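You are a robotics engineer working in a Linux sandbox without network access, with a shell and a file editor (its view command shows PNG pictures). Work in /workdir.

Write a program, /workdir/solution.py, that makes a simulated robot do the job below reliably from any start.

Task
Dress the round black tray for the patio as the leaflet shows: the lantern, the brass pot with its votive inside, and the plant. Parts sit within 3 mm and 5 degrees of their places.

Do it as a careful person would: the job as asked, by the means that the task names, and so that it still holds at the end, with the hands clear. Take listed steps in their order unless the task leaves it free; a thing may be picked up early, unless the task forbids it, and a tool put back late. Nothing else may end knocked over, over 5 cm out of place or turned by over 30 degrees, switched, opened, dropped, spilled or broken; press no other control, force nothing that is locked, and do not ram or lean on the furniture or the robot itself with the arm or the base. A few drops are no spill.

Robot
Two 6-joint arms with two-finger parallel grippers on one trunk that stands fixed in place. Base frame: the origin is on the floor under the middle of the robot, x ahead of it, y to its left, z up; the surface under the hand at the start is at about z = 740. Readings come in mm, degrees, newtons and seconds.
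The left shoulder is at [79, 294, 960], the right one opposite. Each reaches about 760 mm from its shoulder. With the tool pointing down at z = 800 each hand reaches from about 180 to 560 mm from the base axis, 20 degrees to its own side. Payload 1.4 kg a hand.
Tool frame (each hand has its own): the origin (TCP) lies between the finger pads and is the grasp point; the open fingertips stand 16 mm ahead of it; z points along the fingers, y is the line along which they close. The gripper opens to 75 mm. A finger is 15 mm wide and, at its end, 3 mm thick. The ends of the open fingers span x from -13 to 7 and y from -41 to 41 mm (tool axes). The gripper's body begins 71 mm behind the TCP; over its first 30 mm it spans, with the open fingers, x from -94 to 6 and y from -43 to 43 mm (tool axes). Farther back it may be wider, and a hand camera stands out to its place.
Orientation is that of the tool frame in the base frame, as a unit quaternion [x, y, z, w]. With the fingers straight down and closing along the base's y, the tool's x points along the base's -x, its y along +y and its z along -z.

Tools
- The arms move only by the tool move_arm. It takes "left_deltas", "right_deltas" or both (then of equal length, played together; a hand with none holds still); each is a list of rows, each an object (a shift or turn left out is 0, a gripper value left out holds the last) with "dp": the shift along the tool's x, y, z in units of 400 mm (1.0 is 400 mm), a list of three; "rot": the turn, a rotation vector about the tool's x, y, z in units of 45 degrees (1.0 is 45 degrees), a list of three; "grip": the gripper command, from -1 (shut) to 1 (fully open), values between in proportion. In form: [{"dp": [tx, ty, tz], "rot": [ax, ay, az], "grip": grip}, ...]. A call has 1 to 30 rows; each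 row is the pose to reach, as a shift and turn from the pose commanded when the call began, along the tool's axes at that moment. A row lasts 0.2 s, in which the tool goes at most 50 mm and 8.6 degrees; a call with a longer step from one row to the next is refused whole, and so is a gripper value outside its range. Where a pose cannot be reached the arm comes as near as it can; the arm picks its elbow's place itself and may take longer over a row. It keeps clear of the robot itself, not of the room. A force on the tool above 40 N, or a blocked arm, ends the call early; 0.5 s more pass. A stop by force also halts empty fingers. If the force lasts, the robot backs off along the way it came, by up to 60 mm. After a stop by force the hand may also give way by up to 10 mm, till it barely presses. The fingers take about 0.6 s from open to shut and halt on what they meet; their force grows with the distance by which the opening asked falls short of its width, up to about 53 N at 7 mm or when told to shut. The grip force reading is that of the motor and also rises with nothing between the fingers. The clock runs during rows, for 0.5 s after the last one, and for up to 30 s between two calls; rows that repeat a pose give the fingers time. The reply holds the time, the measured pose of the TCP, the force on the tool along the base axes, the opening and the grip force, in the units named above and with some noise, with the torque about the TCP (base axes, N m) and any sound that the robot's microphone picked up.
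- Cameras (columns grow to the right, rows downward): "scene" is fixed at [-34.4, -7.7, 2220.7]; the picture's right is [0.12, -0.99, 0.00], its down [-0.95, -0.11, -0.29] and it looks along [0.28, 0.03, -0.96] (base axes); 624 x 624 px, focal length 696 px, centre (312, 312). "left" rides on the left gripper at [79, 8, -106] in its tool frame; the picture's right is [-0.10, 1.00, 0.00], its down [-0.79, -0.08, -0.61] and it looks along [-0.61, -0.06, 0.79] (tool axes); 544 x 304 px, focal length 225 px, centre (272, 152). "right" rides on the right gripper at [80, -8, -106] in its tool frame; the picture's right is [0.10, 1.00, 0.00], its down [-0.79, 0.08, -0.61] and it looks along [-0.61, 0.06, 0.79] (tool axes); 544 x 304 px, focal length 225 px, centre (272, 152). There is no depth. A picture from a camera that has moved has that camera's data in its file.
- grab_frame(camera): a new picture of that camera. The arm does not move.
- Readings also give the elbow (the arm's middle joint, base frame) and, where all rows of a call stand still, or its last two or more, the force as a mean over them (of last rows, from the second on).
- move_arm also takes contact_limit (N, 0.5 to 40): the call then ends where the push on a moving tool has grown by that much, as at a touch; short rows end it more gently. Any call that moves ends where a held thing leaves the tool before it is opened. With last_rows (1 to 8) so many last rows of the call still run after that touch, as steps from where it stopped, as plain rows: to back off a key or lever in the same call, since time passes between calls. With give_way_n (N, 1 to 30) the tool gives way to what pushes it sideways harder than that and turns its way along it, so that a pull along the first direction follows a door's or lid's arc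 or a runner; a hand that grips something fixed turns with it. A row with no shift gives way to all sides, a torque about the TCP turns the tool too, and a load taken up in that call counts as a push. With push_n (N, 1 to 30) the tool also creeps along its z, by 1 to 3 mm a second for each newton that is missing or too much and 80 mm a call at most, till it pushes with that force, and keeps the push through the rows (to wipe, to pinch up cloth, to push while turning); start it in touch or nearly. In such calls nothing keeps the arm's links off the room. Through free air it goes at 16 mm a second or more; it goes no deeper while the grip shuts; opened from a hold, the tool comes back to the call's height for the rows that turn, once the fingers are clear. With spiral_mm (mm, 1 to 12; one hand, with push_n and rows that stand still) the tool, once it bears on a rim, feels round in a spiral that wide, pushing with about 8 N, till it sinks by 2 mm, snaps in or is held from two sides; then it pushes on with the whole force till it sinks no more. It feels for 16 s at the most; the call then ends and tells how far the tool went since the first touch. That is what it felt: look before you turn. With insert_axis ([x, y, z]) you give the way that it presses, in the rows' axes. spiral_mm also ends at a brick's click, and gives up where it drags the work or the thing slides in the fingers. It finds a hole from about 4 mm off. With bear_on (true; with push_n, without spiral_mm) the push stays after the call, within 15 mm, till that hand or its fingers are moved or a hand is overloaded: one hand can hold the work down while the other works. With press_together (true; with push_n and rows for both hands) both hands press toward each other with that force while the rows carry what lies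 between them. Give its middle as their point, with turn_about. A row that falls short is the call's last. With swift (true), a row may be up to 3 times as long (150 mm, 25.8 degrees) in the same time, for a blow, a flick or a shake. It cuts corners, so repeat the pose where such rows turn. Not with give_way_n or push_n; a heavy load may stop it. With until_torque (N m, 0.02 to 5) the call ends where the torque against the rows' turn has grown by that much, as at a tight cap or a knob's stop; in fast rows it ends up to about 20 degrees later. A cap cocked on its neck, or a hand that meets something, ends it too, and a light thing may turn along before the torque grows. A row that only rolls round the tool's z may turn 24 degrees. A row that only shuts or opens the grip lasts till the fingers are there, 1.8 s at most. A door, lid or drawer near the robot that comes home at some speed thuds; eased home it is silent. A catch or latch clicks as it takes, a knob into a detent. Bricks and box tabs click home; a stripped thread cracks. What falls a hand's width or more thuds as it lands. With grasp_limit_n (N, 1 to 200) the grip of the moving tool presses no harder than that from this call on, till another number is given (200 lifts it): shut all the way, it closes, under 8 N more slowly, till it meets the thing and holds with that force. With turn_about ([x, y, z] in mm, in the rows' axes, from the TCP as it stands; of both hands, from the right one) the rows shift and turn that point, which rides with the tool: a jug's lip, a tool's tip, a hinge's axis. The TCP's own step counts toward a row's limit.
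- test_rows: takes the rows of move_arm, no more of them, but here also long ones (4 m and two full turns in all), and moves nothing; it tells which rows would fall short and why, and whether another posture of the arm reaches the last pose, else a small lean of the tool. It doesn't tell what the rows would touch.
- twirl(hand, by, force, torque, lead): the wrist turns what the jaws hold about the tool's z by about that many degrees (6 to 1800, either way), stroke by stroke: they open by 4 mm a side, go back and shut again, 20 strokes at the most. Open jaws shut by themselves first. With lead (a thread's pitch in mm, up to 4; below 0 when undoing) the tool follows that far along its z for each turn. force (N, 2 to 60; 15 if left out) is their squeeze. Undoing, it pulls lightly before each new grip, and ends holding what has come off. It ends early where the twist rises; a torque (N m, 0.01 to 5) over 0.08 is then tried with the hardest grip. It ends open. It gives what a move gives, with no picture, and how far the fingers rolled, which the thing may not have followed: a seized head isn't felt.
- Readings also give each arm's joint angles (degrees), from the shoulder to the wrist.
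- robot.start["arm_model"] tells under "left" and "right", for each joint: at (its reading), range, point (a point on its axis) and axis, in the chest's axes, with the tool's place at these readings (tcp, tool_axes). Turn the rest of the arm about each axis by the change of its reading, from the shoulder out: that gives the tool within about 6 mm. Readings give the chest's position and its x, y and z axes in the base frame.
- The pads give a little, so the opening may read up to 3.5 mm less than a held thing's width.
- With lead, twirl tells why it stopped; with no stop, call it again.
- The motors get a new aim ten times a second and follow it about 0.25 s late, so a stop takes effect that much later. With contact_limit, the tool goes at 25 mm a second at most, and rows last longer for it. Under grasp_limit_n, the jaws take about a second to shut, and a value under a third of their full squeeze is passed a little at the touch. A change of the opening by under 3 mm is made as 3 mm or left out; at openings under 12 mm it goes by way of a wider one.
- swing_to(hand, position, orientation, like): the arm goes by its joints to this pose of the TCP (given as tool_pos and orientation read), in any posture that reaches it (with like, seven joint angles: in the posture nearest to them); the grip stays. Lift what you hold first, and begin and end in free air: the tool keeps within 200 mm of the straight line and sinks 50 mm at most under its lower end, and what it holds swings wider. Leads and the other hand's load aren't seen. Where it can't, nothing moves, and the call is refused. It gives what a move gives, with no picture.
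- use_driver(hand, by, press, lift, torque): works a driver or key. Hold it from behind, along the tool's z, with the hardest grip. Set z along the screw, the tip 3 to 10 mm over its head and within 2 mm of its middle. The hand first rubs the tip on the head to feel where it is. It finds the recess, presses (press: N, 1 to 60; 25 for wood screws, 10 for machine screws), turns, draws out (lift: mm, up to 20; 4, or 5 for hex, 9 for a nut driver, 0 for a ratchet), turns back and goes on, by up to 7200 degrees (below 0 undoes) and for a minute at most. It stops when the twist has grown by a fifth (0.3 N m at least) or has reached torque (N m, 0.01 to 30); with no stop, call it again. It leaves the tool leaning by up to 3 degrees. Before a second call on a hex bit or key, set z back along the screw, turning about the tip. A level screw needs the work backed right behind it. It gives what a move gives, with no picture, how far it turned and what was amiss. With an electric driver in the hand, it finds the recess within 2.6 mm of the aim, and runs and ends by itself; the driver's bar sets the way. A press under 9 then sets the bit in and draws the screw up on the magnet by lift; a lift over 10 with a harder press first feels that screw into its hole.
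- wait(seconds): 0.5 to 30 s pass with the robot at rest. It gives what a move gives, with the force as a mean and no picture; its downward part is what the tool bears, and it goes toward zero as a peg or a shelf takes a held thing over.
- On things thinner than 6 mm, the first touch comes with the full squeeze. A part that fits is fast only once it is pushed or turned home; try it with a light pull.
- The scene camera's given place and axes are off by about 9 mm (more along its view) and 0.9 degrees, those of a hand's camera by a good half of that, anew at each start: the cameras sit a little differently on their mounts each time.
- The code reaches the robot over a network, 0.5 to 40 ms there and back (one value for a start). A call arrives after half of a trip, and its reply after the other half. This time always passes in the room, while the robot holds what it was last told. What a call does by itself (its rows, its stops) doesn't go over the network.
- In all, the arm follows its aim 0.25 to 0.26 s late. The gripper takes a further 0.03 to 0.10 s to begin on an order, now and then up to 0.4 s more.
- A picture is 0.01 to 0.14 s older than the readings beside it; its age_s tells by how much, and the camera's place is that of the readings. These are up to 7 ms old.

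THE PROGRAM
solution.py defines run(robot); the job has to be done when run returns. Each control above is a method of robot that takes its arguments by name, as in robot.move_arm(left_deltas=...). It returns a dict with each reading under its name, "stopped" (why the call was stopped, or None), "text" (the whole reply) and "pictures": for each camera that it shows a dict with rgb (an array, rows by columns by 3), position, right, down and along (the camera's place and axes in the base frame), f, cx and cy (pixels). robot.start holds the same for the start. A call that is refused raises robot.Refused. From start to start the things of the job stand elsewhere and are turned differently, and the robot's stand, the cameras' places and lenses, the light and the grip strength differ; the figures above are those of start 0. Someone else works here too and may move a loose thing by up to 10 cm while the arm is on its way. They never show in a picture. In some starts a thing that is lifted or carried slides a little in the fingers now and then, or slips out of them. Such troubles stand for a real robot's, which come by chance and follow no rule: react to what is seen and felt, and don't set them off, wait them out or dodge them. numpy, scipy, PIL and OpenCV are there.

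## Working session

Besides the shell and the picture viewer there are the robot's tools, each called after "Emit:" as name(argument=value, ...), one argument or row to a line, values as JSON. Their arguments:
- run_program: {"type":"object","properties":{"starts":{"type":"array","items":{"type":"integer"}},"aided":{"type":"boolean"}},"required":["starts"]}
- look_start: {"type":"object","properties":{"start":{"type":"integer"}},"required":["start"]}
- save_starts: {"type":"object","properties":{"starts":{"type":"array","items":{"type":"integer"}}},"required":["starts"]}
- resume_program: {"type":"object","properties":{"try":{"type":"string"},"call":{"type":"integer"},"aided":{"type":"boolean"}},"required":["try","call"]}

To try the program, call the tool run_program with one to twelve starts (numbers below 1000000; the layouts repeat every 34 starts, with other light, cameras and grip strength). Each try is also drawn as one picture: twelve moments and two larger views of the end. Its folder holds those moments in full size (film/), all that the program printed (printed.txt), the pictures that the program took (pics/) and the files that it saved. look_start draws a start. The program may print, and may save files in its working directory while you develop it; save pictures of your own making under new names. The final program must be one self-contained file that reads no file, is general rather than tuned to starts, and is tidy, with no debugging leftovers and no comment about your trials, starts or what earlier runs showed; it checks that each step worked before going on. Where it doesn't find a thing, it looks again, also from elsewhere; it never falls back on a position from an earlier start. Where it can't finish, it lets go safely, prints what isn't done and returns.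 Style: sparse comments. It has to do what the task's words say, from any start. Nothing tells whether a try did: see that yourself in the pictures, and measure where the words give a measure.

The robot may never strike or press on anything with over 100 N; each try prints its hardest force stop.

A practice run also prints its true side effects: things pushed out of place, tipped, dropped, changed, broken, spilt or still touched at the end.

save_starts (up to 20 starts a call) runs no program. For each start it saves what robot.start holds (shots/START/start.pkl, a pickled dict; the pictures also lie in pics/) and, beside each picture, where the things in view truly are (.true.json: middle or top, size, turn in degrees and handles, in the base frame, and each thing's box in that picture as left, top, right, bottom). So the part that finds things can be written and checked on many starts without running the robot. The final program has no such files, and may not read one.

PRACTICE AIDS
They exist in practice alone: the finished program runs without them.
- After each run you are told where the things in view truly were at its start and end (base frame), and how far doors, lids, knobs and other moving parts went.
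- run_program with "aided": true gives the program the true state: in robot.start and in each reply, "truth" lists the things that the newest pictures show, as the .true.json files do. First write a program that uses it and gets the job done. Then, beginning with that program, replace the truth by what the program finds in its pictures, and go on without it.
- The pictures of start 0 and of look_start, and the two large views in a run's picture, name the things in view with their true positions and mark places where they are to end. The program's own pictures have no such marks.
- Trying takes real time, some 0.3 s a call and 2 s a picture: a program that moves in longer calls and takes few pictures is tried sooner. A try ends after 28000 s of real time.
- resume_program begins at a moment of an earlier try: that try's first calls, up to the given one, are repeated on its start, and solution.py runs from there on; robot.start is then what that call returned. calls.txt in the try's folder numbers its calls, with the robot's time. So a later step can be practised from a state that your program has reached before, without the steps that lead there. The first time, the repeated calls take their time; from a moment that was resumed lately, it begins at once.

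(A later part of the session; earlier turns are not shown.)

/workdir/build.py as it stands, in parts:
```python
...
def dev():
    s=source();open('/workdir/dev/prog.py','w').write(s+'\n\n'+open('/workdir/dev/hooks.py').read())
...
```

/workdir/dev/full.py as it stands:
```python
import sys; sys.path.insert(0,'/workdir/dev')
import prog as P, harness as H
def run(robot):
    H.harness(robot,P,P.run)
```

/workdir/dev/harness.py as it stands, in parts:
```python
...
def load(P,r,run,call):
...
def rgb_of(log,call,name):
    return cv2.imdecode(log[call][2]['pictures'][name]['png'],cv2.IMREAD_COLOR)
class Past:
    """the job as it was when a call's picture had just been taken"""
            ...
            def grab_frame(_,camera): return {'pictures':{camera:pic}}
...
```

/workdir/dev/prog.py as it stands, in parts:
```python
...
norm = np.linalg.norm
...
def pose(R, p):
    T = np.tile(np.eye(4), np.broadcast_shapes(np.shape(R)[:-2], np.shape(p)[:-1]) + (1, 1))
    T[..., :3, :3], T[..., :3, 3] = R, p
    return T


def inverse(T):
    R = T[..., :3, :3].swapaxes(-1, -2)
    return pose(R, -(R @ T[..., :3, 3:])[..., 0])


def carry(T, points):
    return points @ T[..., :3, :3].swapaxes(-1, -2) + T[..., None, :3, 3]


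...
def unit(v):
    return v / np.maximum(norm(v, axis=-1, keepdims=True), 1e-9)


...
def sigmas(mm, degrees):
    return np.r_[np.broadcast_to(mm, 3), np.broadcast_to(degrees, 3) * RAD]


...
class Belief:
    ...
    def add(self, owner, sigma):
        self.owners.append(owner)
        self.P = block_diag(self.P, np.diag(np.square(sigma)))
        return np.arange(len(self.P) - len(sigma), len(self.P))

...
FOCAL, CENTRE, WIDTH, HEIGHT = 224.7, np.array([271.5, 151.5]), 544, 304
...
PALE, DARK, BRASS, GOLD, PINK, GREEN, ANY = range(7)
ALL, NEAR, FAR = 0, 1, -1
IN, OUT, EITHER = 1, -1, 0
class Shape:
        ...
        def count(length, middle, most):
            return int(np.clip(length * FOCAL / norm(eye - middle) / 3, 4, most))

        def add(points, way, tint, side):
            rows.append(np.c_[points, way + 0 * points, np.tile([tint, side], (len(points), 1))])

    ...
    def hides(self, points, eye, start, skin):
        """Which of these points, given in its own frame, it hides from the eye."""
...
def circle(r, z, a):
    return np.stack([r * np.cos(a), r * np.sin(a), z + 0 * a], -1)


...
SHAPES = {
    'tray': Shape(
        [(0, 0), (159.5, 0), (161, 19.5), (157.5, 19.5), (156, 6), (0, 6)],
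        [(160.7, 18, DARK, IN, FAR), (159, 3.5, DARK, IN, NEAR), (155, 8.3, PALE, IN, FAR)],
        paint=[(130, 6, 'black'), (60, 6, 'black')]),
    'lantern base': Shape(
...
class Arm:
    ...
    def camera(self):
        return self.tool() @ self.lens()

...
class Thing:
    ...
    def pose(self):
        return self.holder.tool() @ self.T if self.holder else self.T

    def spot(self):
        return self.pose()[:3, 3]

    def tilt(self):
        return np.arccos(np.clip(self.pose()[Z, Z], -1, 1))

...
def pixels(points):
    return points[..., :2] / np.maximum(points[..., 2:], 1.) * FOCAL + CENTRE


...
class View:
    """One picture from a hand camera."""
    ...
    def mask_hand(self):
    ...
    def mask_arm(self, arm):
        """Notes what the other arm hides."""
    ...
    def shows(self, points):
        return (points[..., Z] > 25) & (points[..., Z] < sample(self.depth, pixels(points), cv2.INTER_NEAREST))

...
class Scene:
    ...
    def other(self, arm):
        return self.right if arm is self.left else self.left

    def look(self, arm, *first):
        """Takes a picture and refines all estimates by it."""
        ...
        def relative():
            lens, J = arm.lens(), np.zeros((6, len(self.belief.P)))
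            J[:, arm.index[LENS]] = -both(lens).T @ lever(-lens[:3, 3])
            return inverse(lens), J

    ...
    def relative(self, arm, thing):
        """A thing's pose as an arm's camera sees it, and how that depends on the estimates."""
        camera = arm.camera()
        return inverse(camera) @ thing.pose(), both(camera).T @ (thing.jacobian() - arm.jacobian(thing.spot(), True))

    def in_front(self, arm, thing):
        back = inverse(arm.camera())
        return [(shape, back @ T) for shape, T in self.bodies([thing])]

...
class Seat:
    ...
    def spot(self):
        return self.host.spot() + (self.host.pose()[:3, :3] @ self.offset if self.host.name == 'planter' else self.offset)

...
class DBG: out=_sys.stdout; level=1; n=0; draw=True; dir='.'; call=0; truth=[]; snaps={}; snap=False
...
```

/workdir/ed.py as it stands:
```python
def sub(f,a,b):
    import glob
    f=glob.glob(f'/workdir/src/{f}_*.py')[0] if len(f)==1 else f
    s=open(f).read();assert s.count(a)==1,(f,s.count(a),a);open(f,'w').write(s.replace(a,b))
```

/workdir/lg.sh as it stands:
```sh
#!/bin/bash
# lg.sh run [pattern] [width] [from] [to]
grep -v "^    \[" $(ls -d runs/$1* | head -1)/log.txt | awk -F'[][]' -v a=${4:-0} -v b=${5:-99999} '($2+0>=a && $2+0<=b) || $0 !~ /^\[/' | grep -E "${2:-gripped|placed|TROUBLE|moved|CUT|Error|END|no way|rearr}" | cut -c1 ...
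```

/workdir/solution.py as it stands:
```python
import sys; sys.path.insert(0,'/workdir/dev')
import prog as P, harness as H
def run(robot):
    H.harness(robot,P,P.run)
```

```bash
cd /workdir; cat > t60.py <<'E'
import sys,pickle,numpy as np,glob
d=sorted(glob.glob('runs/'+sys.argv[1]+'*'))[0];log=pickle.load(open(d+'/log.pkl','rb'))
a,b=int(sys.argv[2]),int(sys.argv[3]);name=sys.argv[4]
for k in range(a,b):
    n,kw,r=log[k]
    side=[s for s in('left','right') if s+'_deltas' in kw or kw.get('camera')==s]
    s=side[0] if side else 'left'
    t=[(x['centre'],x['tilt']) for x in r.get('truth') or [] if x['name'].endswith(name)]
    print(k,n,s,len(kw.get(s+'_deltas',[])),r.get('time_s'),r.get(s+'_tool_pos'),r.get(s+'_width'),r.get(s+'_grasp_force'),t if n=='grab_frame' else '',[v for kk,v in r.items() if 'sound' in kk or 'heard' in kk])
E
python t60.py 023_start106 258 276 votive; python - <<'E'
import pickle
log=pickle.load(open('/workdir/runs/023_start106/log.pkl','rb'))
print(log[265][2]['text'][:900]); print(log[266][2]['text'][:500])
E
```

```text
258 grab_frame left 0 None None None None [([533.0, 387.0, 762.0], 0)] []
259 move_arm left 6 507.0 [530.1, 390.8, 783.4] 39.2 19.5  []
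260 move_arm left 3 508.1 [530.1, 390.9, 783.4] 38.8 19.1  []
261 move_arm left 3 509.2 [530.1, 390.9, 783.4] 38.8 19.4  []
262 grab_frame left 0 None None None None [([533.0, 387.0, 762.0], 0)] []
263 move_arm left 10 511.9 [529.2, 390.0, 807.6] 38.8 19.7  []
264 grab_frame left 0 None None None None [([532.0, 387.0, 785.0], 0)] []
265 move_arm left 30 515.1 [534.0, 388.3, 897.9] 11.6 0.0  []
266 move_arm left 6 516.9 [534.1, 388.3, 898.2] 53.6 0.1  []
267 move_arm left 10 519.4 [534.1, 388.1, 932.1] 53.6 0.0  []
268 move_arm left 19 524.2 [516.1, 330.8, 983.6] 75.2 0.1  []
269 grab_frame left 0 None None None None [([434.0, 436.0, 760.0], 90)] []
270 move_arm left 6 526.4 [511.8, 336.7, 942.5] 75.2 0.0  []
271 grab_frame left 0 None None None None [([434.0, 436.0, 760.0], 90)] []
272 move_arm left 9 528.9 [570.2, 417.5, 948.1] 75.2 0.1  []
273 grab_frame left 0 None None None None [([434.0, 436.0, 760.0], 90)] []
274 move_arm left 12 532.2 [441.3, 284.6, 946.9] 75.2 0.1  []
275 grab_frame left 0 None None None None [([434.0, 436.0, 760.0], 90)] []
time_s: 515.1
left_tool_pos: [534.0, 388.3, 897.9]
left_orientation: [-0.077, 0.981, 0.018, 0.178]
left_contact_force: [0.5, -0.1, -0.3]
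left_ft_torque: [0.02, -0.01, -0.04]
left_width: 11.6
left_grasp_force: 0.0
left_joint angles: [-10.4, 39.4, 0.0, 70.3, 49.7, 90.0, -1.4]
left_elbow: [244.1, 334.0, 1164.0]
right_tool_pos: [132.7, -530.3, 1040.2]
right_orientation: [0.584, 0.807, -0.053, 0.073]
right_contact_force: [0.7, 0.2, 0.5]
right_ft_torque: [0.0, 0.02, 0.0]
right_width: 75.2
right_grasp_force: 0.1
right_joint angles: [-72.5, -5.0, 0.0, 94.7, 80.0, 89.8, -0.7]
right_elbow: [59.1, -297.0, 1223.1]
left joints allow a turn about the tool's z of: [120.0, -120.0]
chest position: [-0.0, 0.0, 959.9]
chest axes: [[1.0, 0.0, 0.0], [0.0, 1.0, 0.0], [0.0, 0.0, 1.0]]
stopped in row 9 (left hand): the held thing left the tool; the commanded pose is now the measured one
time_s: 516.9
left_tool_pos: [534.1, 388.3, 898.2]
left_orientation: [-0.077, 0.981, 0.018, 0.179]
left_contact_force: [4.6, 0.6, 1.0]
left_mean force: [4.16, 0.87, 0.86]
left_ft_torque: [-0.01, 0.05, 0.01]
left_width: 53.6
left_grasp_force: 0.1
left_joint angles: [-10.4, 39.4, 0.0, 70.2, 49.7, 90.0, -1.4]
left_elbow: [244.1, 334.0, 1164.0]
right_tool_pos: [132.8, -530.3, 1040.2]
right_orientation: [0.584, 0.807, -0.052, 0.073]
right_contact_force: [-0.5, -1.3, 0.0]
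right_mean force: [0.19, 0.05
```

```bash
cd /workdir; cat > acc.py <<'E'
# final accuracy of aided runs: truth vs plan, and estimate vs truth
import sys,glob,pickle;sys.path.insert(0,'/workdir/dev')
import numpy as np,prog as P,harness as H
plan={'planter':-85,'pot':155,'lantern base':35,'votive':155,'candle':35,'sleeve':35,'pot lid':155,'lantern lid':35}
E=[];TT=[]
for d in sorted(sum((glob.glob(f'runs/{a}*') for a in sys.argv[1:]),[])):
    try: p=H.Past(d[5:])
    except Exception: continue
    last={}
    for n,k,r in p.log:
        for t in r.get('truth') or []:
            last[t['name']]=t
    job=pickle.loads(p.snaps[max(p.snaps)])[0]
    tray=np.array(last['round tray']['centre'][:2]);s='';row=[];tr=[]
    for n,a in plan.items():
        t=[v for k,v in last.items() if k.endswith(n)][0];th=job.parts[n]
        if th not in job.placed: row.append([np.nan]*2);tr.append([np.nan]*2);s+='      -      ';continue
        true=np.array(t['centre'][:2])-tray;est=(th.spot()-job.tray.spot())[:2]
        e=true-P.circle(85,0,np.array(a*P.RAD))[:2];row.append(est-true);tr.append(e)
        s+=' %4.1f(%4.1f)  '%(np.hypot(*e),np.hypot(*(est-P.circle(85,0,np.array(a*P.RAD))[:2])))
    E.append(row);TT.append(tr);print(d[5:],s)
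E=np.array(E);TT=np.array(TT);np.set_printoptions(precision=2,suppress=True,linewidth=150)
print(list(plan));print('est-true mean\n',np.nanmean(E,0).T);print('sd\n',np.nanstd(E,0).T);print('true-plan mean\n',np.nanmean(TT,0).T);print('sd\n',np.nanstd(TT,0).T)
E
python acc.py 022 023; cat dev/hooks.py | head -70
```

```text
022_start103   1.4( 0.2)    0.1( 0.9)    0.8( 0.5)    1.0( 0.2)    0.7( 0.4)    0.7( 0.6)    1.0( 0.3)    1.0( 0.6)  
022_start115   1.8( 1.1)    1.4( 2.1)    2.1( 0.8)    2.2( 1.2)    2.1( 0.6)    2.1( 0.2)    2.2( 1.2)    2.1( 0.5)  
023_start105   1.8( 1.3)    2.3( 1.7)    1.4( 1.0)    2.9( 2.3)    2.1( 1.8)    1.4( 0.9)    1.5( 1.8)    1.3( 0.4)  
023_start106   0.5( 0.7)    1.0( 0.4)    0.7( 0.2)        -            -            -            -            -      
023_start108   2.1( 1.5)    0.9( 0.5)    0.4( 0.7)    1.0( 0.5)    0.4( 0.7)    0.4( 0.2)    1.3( 1.1)    1.6( 1.9)  
023_start110   1.4( 1.4)    1.1( 1.7)    1.0( 0.6)    1.4( 1.4)    0.7( 1.2)    1.8( 1.8)    1.4( 1.3)    1.0( 1.0)  
023_start116   2.1( 1.4)    0.1( 0.8)    1.4( 0.5)    0.9( 0.6)    0.7( 0.4)    2.1( 0.5)    1.5( 1.6)    0.7( 0.6)  
023_start121   2.4( 1.3)    1.4( 0.5)    0.4( 0.5)    0.1( 0.2)    0.7( 0.4)    0.7( 0.2)    3.2( 2.2)    1.0( 0.9)  
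023_start125   0.7( 0.7)    1.0( 1.2)    0.8( 0.9)    0.1( 0.8)    1.4( 0.9)    0.8( 1.6)    0.9( 1.5)    1.4( 1.9)  
023_start135   0.5( 0.7)    1.0( 0.8)    0.7( 0.8)    1.0( 1.0)    2.1( 0.6)    1.6( 0.5)    2.2( 0.4)    1.6( 0.4)  
['planter', 'pot', 'lantern base', 'votive', 'candle', 'sleeve', 'pot lid', 'lantern lid']
est-true mean
 [[ 0.08  0.44  0.34  0.09  0.15  0.59  0.62  0.8 ]
 [ 0.09  0.02 -0.2  -0.01 -0.32 -0.35 -0.16 -0.51]]
sd
 [[0.6  0.52 0.45 0.73 0.64 0.65 0.59 0.77]
 [0.48 0.73 0.6  0.42 0.42 0.53 0.43 0.61]]
true-plan mean
 [[-0.01 -0.36 -0.33 -0.19 -0.63 -0.85 -0.63 -0.29]
 [-0.22  0.48  0.25  0.41  0.58  0.36  0.52  0.02]]
sd
 [[1.2  0.66 0.64 1.13 0.94 0.79 1.05 1.05]
 [1.04 0.8  0.77 0.82 0.47 0.74 1.26 0.79]]
# dev hooks: logging + overlays
import pickle as _pk, os as _os, sys as _sys, time as _time
np.set_printoptions(precision=2,suppress=True,linewidth=220)
class DBG: out=_sys.stdout; level=1; n=0; draw=True; dir='.'; call=0; truth=[]; snaps={}; snap=False
_NAMES={id(s):n for n,s in SHAPES.items()}
def _shape(n): return SHAPES[n]
Shape.__reduce__=lambda s:(_shape,(_NAMES[id(s)],))
_HOLDS=[*HOLDS.values(),BY_LEAVES,BY_STEM,ASKEW]
def _hold(k): return _HOLDS[k]
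Hold.__reduce__=lambda s:(_hold,(_HOLDS.index(s),))
def dbg(*a,level=1):
    if level<=DBG.level or DBG.out is not _sys.stdout: print(('' if level==1 else '    ')+f'[{DBG.call}]',*[round(float(x),2) if isinstance(x,(float,np.floating)) else x for x in a],file=DBG.out,flush=True)
def overlay(job,view,z=2):
    im=cv2.resize(view.rgb,None,fx=z,fy=z,interpolation=cv2.INTER_CUBIC);cam=view.camera
    for t in job.known():
        f=view.fits.get(t);T=inverse(cam)@t.pose()
        if f is None: continue
        col=(0,255,0) if f.match>.45 else (255,0,0)
        for p,d in zip(pixels(carry(T,f.edges[:,:3])),f.d): cv2.circle(im,tuple(((p+.5)*z*8-4).astype(int)),5,col if abs(d)<.9 else (255,0,255),-1,cv2.LINE_AA,3)
    return im
def dbg_view(job,view,when,first=()):
    if when=='before':
        DBG.n+=1
        if DBG.snap:
            r=job.robot;job.robot=None;DBG.snaps[DBG.call]=_pk.dumps((job,view.arm,first));job.robot=r
        return
    dbg('look',DBG.n,view.arm.name,' '.join(f"{t.name[:3]}{t.name[-1]}:{f.count}/{f.match*100:.0f}" for t,f in view.fits.items() if f))
    o=''
    for t in first:
        if t.T is None: continue
        c=(t.pose()@[0,0,t.shape.height/2,1])[:3];m=[x for x in DBG.truth if x['name'].endswith(t.name)]
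        if m: x=min(m,key=lambda x:norm(c-x['centre']));o+=f" | {t.name} true {np.array(x['centre']).astype(int)} t{x['tilt']} y{x['yaw']:.0f} err {np.round(c-x['centre'],1)} t{t.tilt()/RAD:.1f}"
    if o: dbg('   ',o)
    if DBG.draw: cv2.imwrite(f'{DBG.dir}/v{DBG.call:03d}.jpg',overlay(job,view)[...,::-1],[1,85])
```

```bash
cd /workdir; ./lg.sh 023_start121 "." 200 234 266 | head -60
```

```text
[234] look 104 left slee:302/90 tray:19/95 plar:311/98 cane:23/96 blok:93/90 sprg:19/100 sprg:16/88
[234]      | lantern base true [446 186 759] t0 y-150 err [ 7.6  2.8 -0.6] t0.2 | sleeve true [445 186 827] t0 y46 err [ 8.2  2.9 -0.6] t0.0
[236] look 105 left lane:14/93 slee:192/100 leat:50/78 tray:154/99 plar:167/100 pott:99/87 land:44/98 cane:33/100 vote:22/64 sprg:20/95 sprg:16/100
[236]      | lantern base true [446 186 759] t0 y-150 err [ 6.5  3.6 -0.6] t0.2 | sleeve true [445 186 827] t0 y46 err [ 8.   3.1 -0.5] t0.1
[236] over sleeve [ 0.42 -0.53  0.12] 0.06
[236] placed sleeve [('lantern base', np.float64(0.9)), ('candle', np.float64(0.6)), ('sleeve', np.float64(0.3))]
[240] look 106 right potd:114/89 blok:115/100 tray:70/96
[240]      | pot lid true [ 250 -259  762] t0 y-99 err [10.7  2.7  0.4] t0.0
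[240] choose pot lid left 0.52 pitch 32.0
[240] choose pot lid left 0.52 pitch 32.0
[244] look 107 left potd:120/33 blok:81/100 sprg:14/93
[244]      | pot lid true [ 250 -259  762] t0 y-99 err [10.7  2.7  0.4] t0.0
[244] TROUBLE the pot lid is not where it was
[250] look 108 right potd:110/90 blok:116/100 tray:70/87
[250]      | pot lid true [ 250 -259  762] t0 y-99 err [10.7  2.8  0.5] t0.0
[250] choose pot lid right 1.25 pitch 24.0
[250] choose pot lid left 0.98 pitch 32.0
[254] look 109 left potd:120/42 blok:61/98
[254]      | pot lid true [ 250 -259  762] t0 y-99 err [10.7  2.8  0.5] t0.0
[254] TROUBLE the pot lid is not where it was
[260] look 110 right potd:109/91 blok:118/100 tray:68/99
[260]      | pot lid true [ 250 -259  762] t0 y-99 err [10.7  2.8  0.5] t0.1
[260] choose pot lid right 1.53 pitch 32.0
[260] choose pot lid left 0.68 pitch 32.0
[264] look 111 left potd:125/24 blok:76/100
[264]      | pot lid true [ 250 -259  762] t0 y-99 err [10.6  2.8  0.5] t0.1
[264] TROUBLE the pot lid is not where it was
```

```bash
cd /workdir; cat t51.py; python t51.py 023_start121 244,254,264 170,20,370,200
```

```text
import sys;sys.path.insert(0,'/workdir/dev')
import harness as H,cv2,numpy as np,pickle
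p=H.Past(sys.argv[1]);ims=[]
for c in map(int,sys.argv[2].split(',')):
    n=list(p.log[c][2]['pictures'])[0];raw=H.rgb_of(p.log,c,n)[...,::-1]
    x0,y0,x1,y1=map(int,sys.argv[3].split(',')) if len(sys.argv)>3 else (0,0,544,304)
    a=cv2.resize(raw[y0:y1,x0:x1],None,fx=2,fy=2,interpolation=cv2.INTER_CUBIC);b=cv2.imread(f'{p.dir}/v{c:03d}.jpg')[2*y0:2*y1,2*x0:2*x1]
    ims.append(np.vstack([a,b]))
cv2.imwrite('tmp/m.png',np.hstack(ims))
```

View /workdir/tmp/m.png

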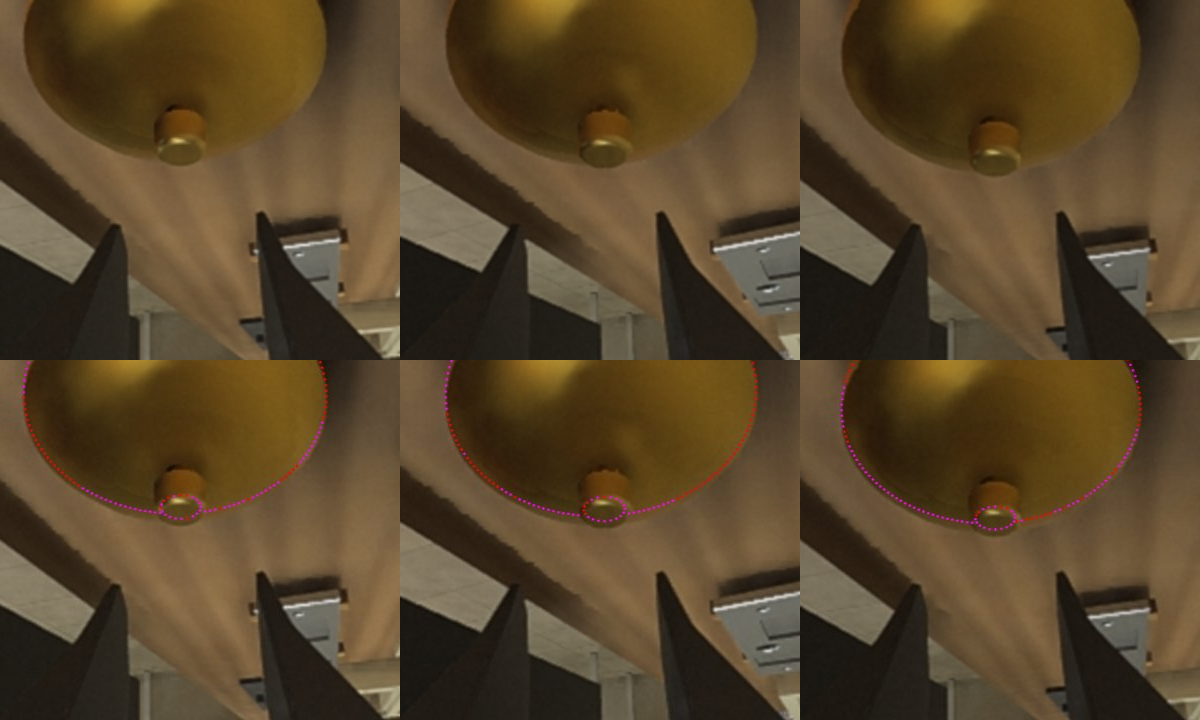

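```bash
cd /workdir; cat > t61.py <<'E'
# collect fits of one part over runs: residuals by edge and meridian sight angle
import sys,glob,pickle,re;sys.path.insert(0,'/workdir/dev')
import numpy as np,prog as P,harness as H
P.DBG.level=0;P.DBG.draw=False
out=[]
for d in sorted(glob.glob('runs/023*'))+['runs/022_start103','runs/022_start115']:
    p=H.Past(d[5:])
    for c in sorted(p.snaps):
        job,arm,first=p.at(c)
        if not first or all(t.name in('sprig','tray') for t in first): continue
        v=job.look(arm,*first)
        for t in first:
            if t.name in('sprig','tray') or not v.fits.get(t): continue
            T,J=job.relative(arm,t)
            out.append(dict(run=d[5:],call=c,name=t.name,T=T,S=J@job.belief.P@J.T,held=bool(t.holder),own=t.holder is arm,placed=t in job.placed,shaded=t.shaded,match=v.fits[t].match,count=v.fits[t].count,cam=arm.name,
              edges=v.fits[t].edges,d=v.fits[t].d,w=v.fits[t].weight,G=v.fits[t].G,fT=v.fits[t].T))
pickle.dump(out,open('tmp/fits.pkl','wb'))
for n in sorted({o['name'] for o in out}):
    for h in(False,True):
        m=np.array([o['match'] for o in out if o['name']==n and o['held']==h and o['count']>=24])
        if len(m): print(n,'held' if h else 'free',len(m),np.round(np.percentile(m,[2,10,25,50,75]),2))
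E
time python t61.py
```

```text
candle free 82 [0.91 0.95 0.97 0.99 1.  ]
candle held 70 [0.93 0.94 0.96 0.98 0.99]
lantern base free 161 [0.54 0.6  0.65 0.73 0.84]
lantern base held 74 [0.57 0.59 0.61 0.64 0.66]
lantern lid free 76 [0.66 0.69 0.74 0.79 0.84]
lantern lid held 68 [0.61 0.63 0.67 0.7  0.74]
planter free 478 [0.84 0.92 0.95 0.97 0.98]
planter held 98 [0.89 0.91 0.92 0.95 0.98]
pot free 227 [0.47 0.82 0.89 0.95 0.98]
pot held 77 [0.79 0.82 0.84 0.88 0.91]
pot lid free 75 [0.38 0.63 0.73 0.81 0.9 ]
pot lid held 94 [0.59 0.61 0.7  0.79 0.83]
sleeve free 141 [0.52 0.73 0.82 0.9  0.97]
sleeve held 62 [0.63 0.73 0.77 0.83 0.88]
votive free 83 [0.72 0.77 0.88 0.93 0.96]
votive held 60 [0.48 0.63 0.69 0.83 0.9 ]
real	5m37.745s
user	5m34.944s
sys	0m1.371s
```

```bash
cd /workdir; cat > t62.py <<'E'
import sys,pickle,numpy as np
out=pickle.load(open('tmp/fits.pkl','rb'))
for name in sys.argv[1:]:
    rows=[]
    for o in out:
        if o['name']!=name: continue
        T=o['fT'];eye=np.linalg.inv(T)[:3,3];e=o['edges'];r=np.hypot(e[:,0],e[:,1]);s=eye-e[:,:3];dist=np.linalg.norm(s,axis=1)
        th=np.degrees(np.arctan2((s[:,:2]*e[:,:2]).sum(1)/r,s[:,2]))
        ring=abs(e[:,5])<.01
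        rows.append(np.c_[r,e[:,2],th,o['d'],o['d']*dist/224.7,o['w'],dist][ring])
    R=np.vstack(rows);R=R[R[:,6]<200]
    print(name,' theta bins -60..60 (neg=far): mean offset mm / share within .9px / mean weight')
    for key in sorted({(round(a,1),round(b,1)) for a,b in R[:,:2]}):
        K=R[(abs(R[:,0]-key[0])<.06)&(abs(R[:,1]-key[1])<.06)];s=''
        if len(K)<300: continue
        for a in range(-60,60,15):
            k=K[(K[:,2]>=a)&(K[:,2]<a+15)]
            s+=' %5.2f/%2.0f/%1.0f'%(np.median(k[:,4]),min(99,100*np.mean(abs(k[:,3])<.9)),k[:,5].mean()) if len(k)>30 else ' '*11
        print('%5.1f %5.1f'%key,s)
E
python t62.py 'pot lid' 'lantern base' 'lantern lid' pot sleeve votive; python t51.py 023_start121 100,104,108 150,0,400,220 2>&1 | tail -1;  ./lg.sh 023_start121 "gripped|lifted|placed" 100 | head -24
```

```text
pot lid  theta bins -60..60 (neg=far): mean offset mm / share within .9px / mean weight
  6.7  42.5  -0.93/29/0 -1.01/18/0 -0.68/42/1 -0.90/39/1 -0.53/37/1 -0.46/48/1 -0.40/50/1 -0.27/41/1
 52.1   9.5  -0.13/70/2 -0.02/89/2 -0.14/92/3 -0.02/87/3 -0.12/76/3 -0.05/92/4 -0.01/99/4           
lantern base  theta bins -60..60 (neg=far): mean offset mm / share within .9px / mean weight
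 24.0  27.0  -0.81/13/0  0.24/13/0  0.76/19/0  0.66/ 9/0  0.01/45/1 -0.86/24/1 -0.85/ 3/0 -0.72/ 2/0
 28.2  27.3   0.22/97/3 -0.09/84/3 -0.13/61/2  0.02/62/2 -0.13/63/2  0.07/90/3  0.11/95/3  0.07/89/3
 55.1  14.7  -0.38/68/1  0.46/23/1  0.64/33/1  0.50/41/1  0.32/61/2                                 
 55.2  14.7  -0.38/68/1  0.46/23/1  0.64/33/1  0.50/41/1  0.32/61/2                                 
 59.2  15.3   0.15/95/3  0.09/99/3 -0.04/99/3 -0.05/99/4 -0.07/99/3  0.18/99/3  0.15/99/3           
 59.3  15.3   0.15/95/3  0.09/99/3 -0.04/99/3 -0.05/99/4 -0.07/99/3  0.18/99/3  0.15/99/3           
lantern lid  theta bins -60..60 (neg=far): mean offset mm / share within .9px / mean weight
 10.9  26.3                                              -0.21/81/3  0.67/37/1 -0.07/80/2 -0.75/22/1
 11.4  41.0  -0.52/62/1 -0.32/95/2 -0.24/96/3 -0.29/94/2                                            
 40.1  20.7                                   -1.01/13/0 -0.92/ 5/0 -0.69/17/1 -0.31/88/2  0.05/99/4
 41.2  16.8                                   -1.16/ 6/0 -0.18/71/1 -0.00/99/4 -0.01/99/4 -0.15/99/4
 55.3  10.2  -0.07/56/2 -0.00/85/4  0.01/91/4  0.03/95/4 -0.00/92/4  0.29/90/2  0.35/86/2  0.30/95/2
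pot  theta bins -60..60 (neg=far): mean offset mm / share within .9px / mean weight
 20.4   5.6   1.00/ 7/0  0.66/59/1  0.07/81/3 -0.14/86/3                                            
 22.1  12.0  -0.43/78/2 -0.43/85/2 -0.28/85/3  0.09/95/4                                            
 41.4   5.0   0.21/99/4  0.13/86/3  0.22/84/2  0.29/65/1                                            
 48.6  61.3  -0.07/99/4 -0.18/99/4 -0.25/96/3 -0.28/94/3 -0.25/97/3 -0.27/91/2 -0.23/84/2 -0.17/90/3
 52.3  61.3   0.09/98/4  0.19/99/3  0.23/98/3  0.24/98/3  0.20/97/3  0.24/95/2  0.20/90/2  0.13/91/3
sleeve  theta bins -60..60 (neg=far): mean offset mm / share within .9px / mean weight
 48.2 149.4  -0.23/98/3 -0.31/91/2 -0.30/80/2 -0.22/77/2 -0.07/90/4  0.06/98/4  0.17/96/3  0.26/79/2
 54.1 149.2   0.36/72/2  0.54/48/1  0.42/58/1  0.25/75/2 -0.02/87/3 -0.04/94/4 -0.17/97/3 -0.20/90/2
votive  theta bins -60..60 (neg=far): mean offset mm / share within .9px / mean weight
 17.6  43.0                                              -0.01/98/4 -0.05/99/4  0.01/99/4 -0.01/92/4
 17.8  37.3  -0.01/75/2  0.04/89/3 -0.01/83/3  0.13/68/2                                            
 19.5   0.8                                              -0.26/96/2 -0.07/95/3 -0.00/98/4 -0.04/99/4
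 19.8  43.0  -0.03/86/3 -0.16/96/3 -0.17/99/3 -0.13/99/4                                            
IndexError: list index out of range
[61] gripped planter 5.0
[64] lifted planter 5.0 [-1.4  -0.6  -0.09  0.36 -0.05  0.12]
[87] placed planter [('planter', np.float64(1.5))]
[99] gripped pot 4.8
[102] lifted pot 4.8 [-1.94 -3.25 -0.2   0.9   1.18 -2.74]
[116] placed pot [('pot', np.float64(0.8))]
[126] gripped lantern base 56.6
[129] lifted lantern base 56.6 [ 0.62 -0.25 -0.66 -0.36  0.51 -0.34]
[148] placed lantern base [('lantern base', np.float64(0.5))]
[159] gripped votive 39.1
[162] lifted votive 39.1 [ 2.04 -0.15 -0.28 -0.8   0.59 -4.77]
[177] placed votive [('pot', np.float64(0.5)), ('votive', np.float64(0.3))]
[187] gripped candle 45.2
[190] lifted candle 45.2 [ 0.57 -0.13  1.17 -0.19 -0.05 -0.33]
[205] placed candle [('lantern base', np.float64(0.3)), ('candle', np.float64(0.7))]
[215] gripped sleeve 5.9
[218] lifted sleeve 5.9 [-2.35  1.89  1.31 -0.02  0.08  2.65]
[236] placed sleeve [('lantern base', np.float64(0.9)), ('candle', np.float64(0.6)), ('sleeve', np.f
[283] gripped pot lid 16.7
[286] lifted pot lid 16.7 [ 3.17  0.1  -1.27 -0.44 -2.89 -0.33]
[300] placed pot lid [('pot', np.float64(1.0)), ('votive', np.float64(0.3)), ('pot lid', np.float64(
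[311] gripped lantern lid 22.9
[314] lifted lantern lid 22.9 [ 0.37 -0.19 -0.06 -0.22 -0.22  0.28]
[330] placed lantern lid [('lantern base', np.float64(0.0)), ('candle', np.float64(0.5)), ('sleeve',
```

```bash
cd /workdir; cat > t63.py <<'E'
# close-ups of a part from many slants, warped to look at it
import sys,glob,pickle;sys.path.insert(0,'/workdir/dev')
import numpy as np,prog as P,harness as H,cv2
name=sys.argv[1];sh=P.SHAPES[name];ims=[]
runs=sys.argv[2].split(',');C=[]
for run in runs:
    p=H.Past(run)
    for c in sorted(p.snaps):
        job,arm,first=pickle.loads(p.snaps[c]);t=job.parts[name]
        if t.T is None: continue
        T=P.inverse(arm.camera())@t.pose();eye=P.inverse(T)[:3,3];uv=P.pixels(P.carry(T,np.array([[0,0,sh.height*.6]])))[0]
        if T[2,3]>40 and 40<uv[0]<504 and 35<uv[1]<200 and np.linalg.norm(eye)<230 and not any(s.hides(P.carry(P.inverse(Q)@T,np.array([[0,0,sh.height]])),P.inverse(Q)[:3,3],4.,1.)[0] for s,Q in job.in_front(arm,t)):
            C.append((np.degrees(np.arctan2(np.hypot(*eye[:2]),eye[2]-sh.height/2)),np.linalg.norm(eye),run,c,T,H.rgb_of(p.log,c,arm.name)))
for a in(10,25,35,45,55,70):
    s,dd,run,c,T,rgb=min(C,key=lambda x:abs(x[0]-a)+x[1]/12)
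    mid=P.carry(T,np.array([[0,0,sh.height/2]]))[0];z=P.unit(mid);x=P.unit(np.cross(z,T[:3,2]));y=np.cross(z,x);R=np.array([x,y,z])
    f=np.linalg.norm(mid)*3.2;K=np.array([[f,0,200],[0,f,190],[0,0,1]]);K0=np.array([[P.FOCAL,0,P.CENTRE[0]],[0,P.FOCAL,P.CENTRE[1]],[0,0,1]])
    im=cv2.warpPerspective(rgb,K@R@np.linalg.inv(K0),(400,380),flags=cv2.INTER_CUBIC);im=np.uint8(255*(im/255)**.8)
    cv2.putText(im,f'{run[-3:]} {c} s{s:.0f} d{dd:.0f}',(4,14),0,.5,(255,255,255));ims.append(im)
cv2.imwrite('tmp/m.png',np.vstack([np.hstack(ims[:3]),np.hstack(ims[3:])])[...,::-1])
E
python t63.py 'pot lid' 023_start121,023_start135,023_start108
```

```text
(no output)
```

View /workdir/tmp/m.png

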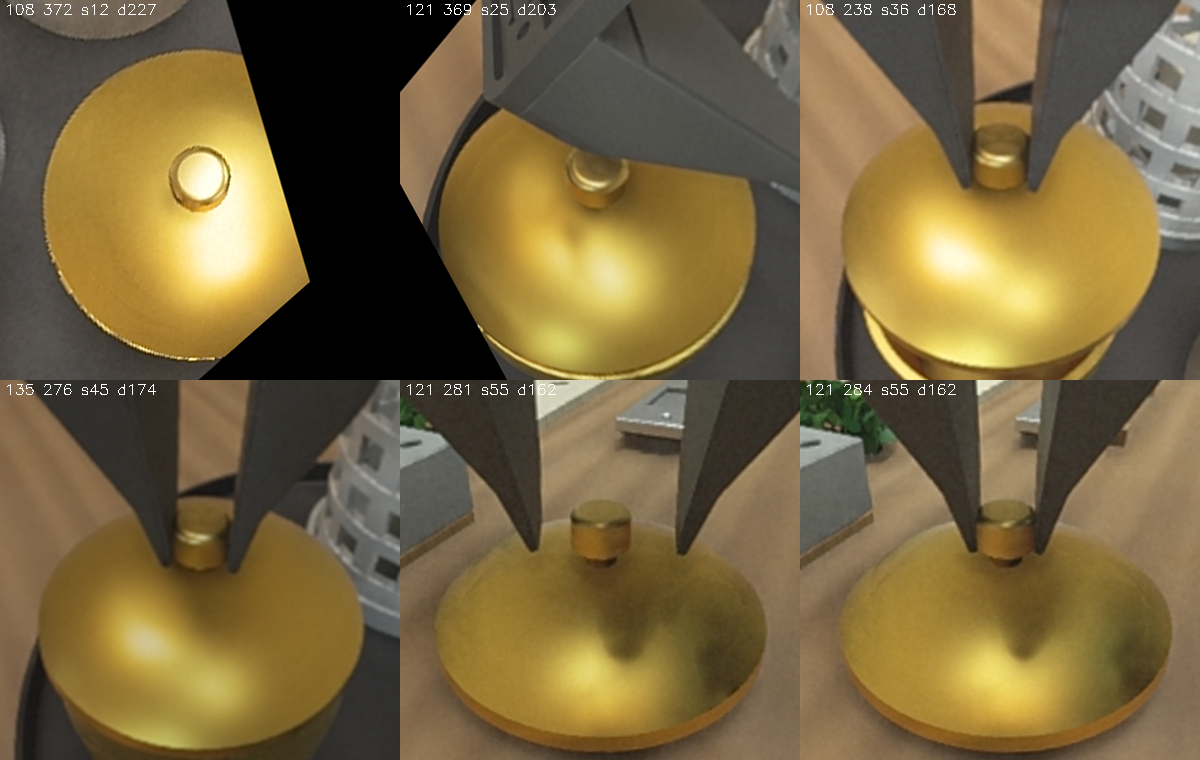

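```bash
cd /workdir; cp -r src tmp/src_023; cat > e1.py <<'E'
from ed import sub
sub('b','''    rings: radius, height, tint, the side that has the tint, the arc that shows[, centre x, y].
''','''    rings: radius, height, tint, the side that has the tint, the arc that shows[, centre x, y].
    Of several radii and heights, the outermost forms the edge.
''')
sub('b','''            middle = np.r_[centre or (0, 0), z]
            a = bearing + np.linspace(0, 2 * np.pi, max(10, count(2 * np.pi * r, middle, 140)), endpoint=False)
            out = circle(1, 0, a)
            sight = unit(eye - middle - r * out)
            keep = (sight[:, Z] > .2) & (arc * (sight * out).sum(1) >= 0)
            add((middle + r * out)[keep], np.cross([0, 0, 1], out[keep]), tint, side)
''','''            r, z, middle = np.atleast_1d(r), np.atleast_1d(z), np.r_[centre or (0, 0), 0]
            a = bearing + np.linspace(0, 2 * np.pi, max(10, count(2 * np.pi * r[0], middle + [0, 0, z[0]], 140)), endpoint=False)
            out = circle(1, 0, a)
            sight = unit(eye - middle - circle(r[0], z[0], a))
            facing = (sight * out).sum(1)
            k = (np.outer(sight[:, Z], r) - np.outer(facing, z)).argmax(1)
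            keep = (sight[:, Z] > .2) & (arc * facing >= 0)
            add((middle + circle(r[k], z[k], a))[keep], np.cross([0, 0, 1], out[keep]), tint, side)
''')
E
python e1.py; cat > t64.py <<'E'
# overlay trial profile of the pot lid on chosen views, with the pose carried from the preceding top view
import sys,glob,pickle;sys.path.insert(0,'/workdir/dev')
import build;build.dev()
import numpy as np,prog as P,harness as H,cv2
P.DBG.level=0;P.DBG.draw=False
name='pot lid';sh=P.SHAPES[name];ims=[]
for run,c in(('023_start121',281),('023_start121',254),('023_start135',276)):
    p=H.Past(run);job,arm,first=p.at(c);v=job.look(arm,*first);t=job.parts[name];T=P.inverse(arm.camera())@t.pose()
    mid=P.carry(T,np.array([[0,0,sh.height/2]]))[0];z=P.unit(mid);x=P.unit(np.cross(z,T[:3,2]));y=np.cross(z,x);R=np.array([x,y,z])
    f=np.linalg.norm(mid)*4.2;K=np.array([[f,0,240],[0,f,200],[0,0,1]]);K0=np.array([[P.FOCAL,0,P.CENTRE[0]],[0,P.FOCAL,P.CENTRE[1]],[0,0,1]]);M=K@R@np.linalg.inv(K0)
    im=cv2.warpPerspective(v.rgb,M,(480,420),flags=cv2.INTER_CUBIC);im=np.uint8(255*(im/255)**.8)
    e=sh.edges(T);uv=cv2.perspectiveTransform(P.pixels(P.carry(T,e[:,:3]))[None],M)[0]
    for u in uv: cv2.circle(im,tuple(np.int32(u*8)),8,(0,0,255),-1,cv2.LINE_AA,3)
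    print(v.fits[t].match,t.tilt()/P.RAD);ims.append(im)
cv2.imwrite('tmp/m.png',np.hstack(ims)[...,::-1])
E
cat > e1.py <<'E'
from ed import sub
sub('b','[(52.1, 9.5, GOLD, IN, ALL), (6.7, 42.5, BRASS, IN, ALL)]','''[((52.1, 47, 40, 30), (9.5, 14.5, 19.5, 24), GOLD, IN, ALL), ((8.3, 8.3, 7.6, 6), (33, 41.5, 43.2, 44), ANY, EITHER, ALL)]''')
sub('b','[(0, 0), (47.5, 0), (47.5, 5), (52.3, 5), (52.3, 9.5), (30, 21), (5, 27), (8, 31), (8, 44), (0, 44.5)]','[(0, 0), (47.5, 0), (47.5, 5), (52.3, 5), (52.3, 9.5), (40, 19.5), (30, 24), (5, 28), (8.3, 33), (8.3, 44), (0, 44.5)]')
E
python e1.py; python t64.py
```

```text
0.6736111111111112 0.022518937792725673
0.5040650406504065 0.026752929304374427
0.7878787878787878 0.7203548507796177
```

View /workdir/tmp/m.png

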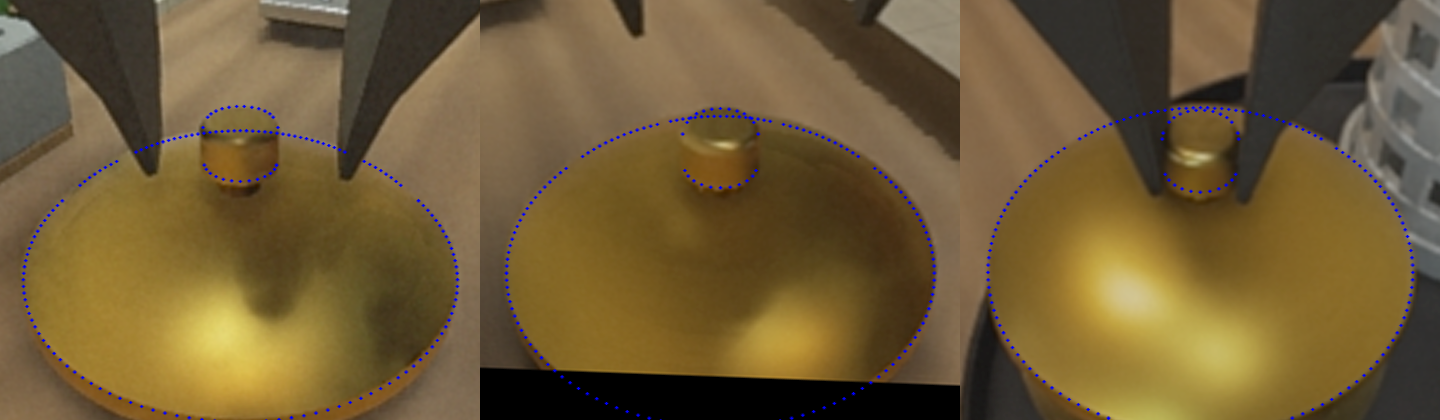

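```bash
cd /workdir; cat > t65.py <<'E'
import sys,glob,pickle;sys.path.insert(0,'/workdir/dev')
import numpy as np,prog as P,harness as H,cv2
P.DBG.level=0;P.DBG.draw=False
out=pickle.load(open('tmp/fits.pkl','rb'));D={}
rnd=np.random.default_rng(0)
want=[o for o in out if o['name'] in('pot lid','lantern base','lantern lid','sleeve','pot') and o['count']>40 and (o['name']=='pot lid' and rnd.random()<.6 or rnd.random()<.25)]
for run in sorted({o['run'] for o in want}):
    p=H.Past(run)
    for o in want:
        if o['run']!=run: continue
        job,arm,first=p.at(o['call']);v=P.View(job.robot.grab_frame(arm.name)['pictures'][arm.name]['rgb'],arm);v.mask_hand();v.mask_arm(job.other(arm));v.arm=None;v.lab=None
        v.depth=np.float16(v.depth)
        D.setdefault(o['name'],[]).append((v,o['T'],o['S'],job.in_front(arm,job.parts[o['name']]),o['held'],run,o['call']))
for n in D: pickle.dump(D[n],open(f'tmp/views_{n[:3]}{n[-1]}.pkl','wb'));print(n,len(D[n]))
E
python t65.py; cat > t66.py <<'E'
import sys,pickle;sys.path.insert(0,'/workdir/dev')
import numpy as np,prog as P,cv2
def load(n):
    D=pickle.load(open(f'tmp/views_{n[:3]}{n[-1]}.pkl','rb'))
    for v,*_ in D: v.lab=cv2.GaussianBlur(cv2.cvtColor(np.float32(v.rgb)/255,cv2.COLOR_RGB2Lab),(0,0),.7);v.depth=np.float32(v.depth)
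    return D
def ev(sh,D,show=False):
    m=[];s=[]
    for v,T,S,others,held,run,call in D:
        v.search=lambda e,T,S,sp:T
        f=v.fit(sh,T,S+np.diag(P.sigmas(.4,1. if held else .3)**2),others)
        if f: m.append(f.match);s.append(np.mean(np.exp(-(f.d/.8)**2)*(f.weight>.5)))
    if show: print(np.round(np.percentile(m,[2,10,25,50,75]),2),round(np.mean(s),3))
    return np.mean(s)
if __name__=='__main__':
    sh=P.SHAPES['pot lid'];D=load('pot lid')
    def setp(x): sh.rings=[((x[0],47,40,30),(9.5,x[1],x[2],x[3]),P.GOLD,P.IN,P.ALL),((x[4],x[4],x[4]-.7,x[4]-2.3),(x[5],x[6]-2.5,x[6]-.8,x[6]),P.ANY,P.EITHER,P.ALL)]
    sh.rings=[(52.1,9.5,P.GOLD,P.IN,P.ALL),(6.7,42.5,P.BRASS,P.IN,P.ALL)];ev(sh,D,True)
    x=np.array([52.1,14.3,19,23,8.3,32,44]);setp(x);best=ev(sh,D,True)
    for step in(.6,.6,.3):
        for k in range(1,7):
            for sg in(1,-1):
                y=x.copy();y[k]+=sg*step*(.5 if k==4 else 1);setp(y);s=ev(sh,D)
                if s>best: x,best=y,s;break
        print(x,best)
    setp(x);ev(sh,D,True)
E
time python t66.py
```

```text
Traceback (most recent call last):
  File "/workdir/t65.py", line 14, in <module>
    for n in D: pickle.dump(D[n],open(f'tmp/views_{n[:3]}{n[-1]}.pkl','wb'));print(n,len(D[n]))
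                ~~~~~~~~~~~^^^^^^^^^^^^^^^^^^^^^^^^^^^^^^^^^^^^^^^^^^^^^^^^^
  File "/workdir/dev/prog.py", line 2077, in <lambda>
    Shape.__reduce__=lambda s:(_shape,(_NAMES[id(s)],))
                                       ~~~~~~^^^^^^^
KeyError: 140445531961200
Traceback (most recent call last):
  File "/workdir/t66.py", line 16, in <module>
    sh=P.SHAPES['pot lid'];D=load('pot lid')
                             ~~~~^^^^^^^^^^^
  File "/workdir/t66.py", line 4, in load
    D=pickle.load(open(f'tmp/views_{n[:3]}{n[-1]}.pkl','rb'))
                  ~~~~^^^^^^^^^^^^^^^^^^^^^^^^^^^^^^^^^^^^^^
FileNotFoundError: [Errno 2] No such file or directory: 'tmp/views_potd.pkl'

real	0m0.585s
user	0m0.709s
sys	0m0.064s
```

```bash
cd /workdir; sed -i 's/^_NAMES=.*/_ALL={**SHAPES,"prop":PROP,"slab":SLAB[0]};_NAMES={id(s):n for n,s in _ALL.items()}/; s/^def _shape(n): return SHAPES\[n\]/def _shape(n): return _ALL[n]/' dev/hooks.py; python -c "import build;build.dev()"; python t65.py && time python t66.py
```

```text
pot 66
lantern base 57
sleeve 55
pot lid 115
lantern lid 28
[0.59 0.66 0.74 0.8  0.86] 0.7
[0.6  0.68 0.75 0.82 0.87] 0.706
[52.1 14.3 19.  23.   8.6 31.4 44.6] 0.7237981616112614
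[52.1 14.3 19.6 23.   8.6 31.4 45.2] 0.7275457654152909
[52.1 14.6 19.6 23.   8.6 31.4 45.2] 0.7314986986701472
[0.62 0.69 0.76 0.84 0.91] 0.731
real	0m47.601s
user	0m47.231s
sys	0m0.221s
```

```bash
cd /workdir; cat > t67.py <<'E'
from t66 import *
from prog import PALE,IN,OUT,ALL,FAR,NEAR,ANY,EITHER,BRASS
sh=P.SHAPES['lantern base'];D=load('lantern base');ev(sh,D,True)
for rings in ([(59.25,15.3,PALE,IN,ALL),(55.15,14.7,PALE,OUT,FAR),(28.2,27.3,PALE,IN,ALL)],
  [(59.25,15.3,PALE,IN,ALL),(28.2,27.3,PALE,IN,ALL)],
  [(59.25,15.3,PALE,IN,ALL),(55.7,15,PALE,OUT,FAR),(28.2,27.3,PALE,IN,ALL)],
  [(59.25,15.3,PALE,IN,ALL),(56.2,15.3,PALE,OUT,FAR),(28.2,27.3,PALE,IN,ALL)],
  [(59.25,15.3,PALE,IN,ALL),(28.2,27.3,PALE,IN,ALL),(25,27.3,PALE,OUT,ALL)],
  [(59.25,15.3,PALE,IN,ALL),(28.2,27.3,PALE,IN,ALL),(25.6,27.3,PALE,OUT,ALL)],
  [(59.25,15.3,PALE,IN,ALL),(28.2,27.3,PALE,IN,ALL),(25,27.3,PALE,OUT,FAR)],
  ):
    sh.rings=rings;print([r[0] for r in rings],end=' ');ev(sh,D,True)
sh=P.SHAPES['lantern lid'];D=load('lantern lid');ev(sh,D,True);R=list(sh.rings)
for k in range(1,5): sh.rings=R[:k]+R[k+1:];print('without',R[k][:2],end=' ');ev(sh,D,True)
sh=P.SHAPES['sleeve'];D=load('sleeve');ev(sh,D,True);R=list(sh.rings)
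for r in((54.1,149.6),(54.3,149.6),(54.1,150),(54.4,149.2)): sh.rings=[r+R[0][2:]]+R[1:];print(r,end=' ');ev(sh,D,True)
E
python t67.py
```

```text
[0.54 0.6  0.63 0.67 0.75] 0.568
[59.25, 55.15, 28.2] [0.63 0.7  0.78 0.83 0.89] 0.666
[59.25, 28.2] [0.64 0.76 0.86 0.96 0.98] 0.872
[59.25, 55.7, 28.2] [0.65 0.8  0.84 0.91 0.96] 0.759
[59.25, 56.2, 28.2] [0.61 0.82 0.85 0.92 0.98] 0.85
[59.25, 28.2, 25] [0.71 0.81 0.85 0.91 0.94] 0.786
[59.25, 28.2, 25.6] [0.7  0.81 0.85 0.9  0.93] 0.825
[59.25, 28.2, 25] [0.65 0.77 0.83 0.91 0.94] 0.818
[0.63 0.67 0.69 0.73 0.82] 0.666
without (40.1, 20.7) [0.68 0.71 0.82 0.85 0.9 ] 0.727
without (41.2, 16.8) [0.56 0.61 0.67 0.72 0.8 ] 0.634
without (11.4, 41) [0.65 0.68 0.73 0.76 0.81] 0.684
without (10.9, 26.3) [0.65 0.66 0.72 0.75 0.84] 0.678
[0.5  0.69 0.77 0.87 0.94] 0.735
(54.1, 149.6) [0.46 0.61 0.67 0.75 0.9 ] 0.649
(54.3, 149.6) [0.44 0.62 0.68 0.74 0.87] 0.652
(54.1, 150) [0.45 0.54 0.58 0.65 0.8 ] 0.587
(54.4, 149.2) [0.51 0.71 0.76 0.84 0.9 ] 0.708
```

```bash
cd /workdir; cat > t67.py <<'E'
from t66 import *
from prog import PALE,IN,OUT,ALL,FAR,NEAR,ANY,EITHER,BRASS
def tune(name,rings,free):
    sh=P.SHAPES[name];D=load(name);sh.rings=rings=[list(r) for r in rings];best=ev(sh,D,True)
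    for step in(.4,.4,.4,.2):
        for k in free:
            for j in(0,1):
                for sg in(1,-1):
                    old=rings[k][j];rings[k][j]=round(old+sg*step,2);s=ev(sh,D)
                    if s>best+3e-4: best=s;break
                    rings[k][j]=old
    print(name,[r[:2] for r in rings]);ev(sh,D,True)
tune('lantern base',[(59.25,15.3,PALE,IN,ALL),(56.2,15.3,PALE,OUT,FAR),(28.2,27.3,PALE,IN,ALL),(25.6,27.3,PALE,OUT,ALL)],[1,2,3])
tune('lantern lid',P.SHAPES['lantern lid'].rings,[1,2,3,4])
tune('sleeve',P.SHAPES['sleeve'].rings,[0,1,2])
tune('pot',P.SHAPES['pot'].rings,[1,2,3,4])
E
time python t67.py
```

```text
[0.68 0.83 0.86 0.91 0.93] 0.821
lantern base [[59.25, 15.3], [56.2, 15.1], [28.0, 27.3], [25.4, 27.3]]
[0.62 0.83 0.86 0.91 0.93] 0.833
[0.63 0.67 0.69 0.73 0.82] 0.666
lantern lid [[55.3, 10.2], [40.9, 20.9], [41.2, 16.4], [11.8, 41.2], [10.9, 25.9]]
[0.72 0.78 0.85 0.88 0.9 ] 0.826
[0.5  0.69 0.77 0.87 0.94] 0.735
sleeve [[54.1, 148.8], [48.2, 149.4], [54.0, 0.9]]
[0.51 0.76 0.83 0.9  0.95] 0.791
[0.79 0.85 0.89 0.93 0.98] 0.78
pot [[52.3, 61.3], [49.0, 61.1], [41.2, 5.0], [22.3, 12.2], [20.0, 5.0]]
[0.85 0.89 0.91 0.95 0.98] 0.87
real	4m20.200s
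user	3m57.950s
sys	0m19.615s
```

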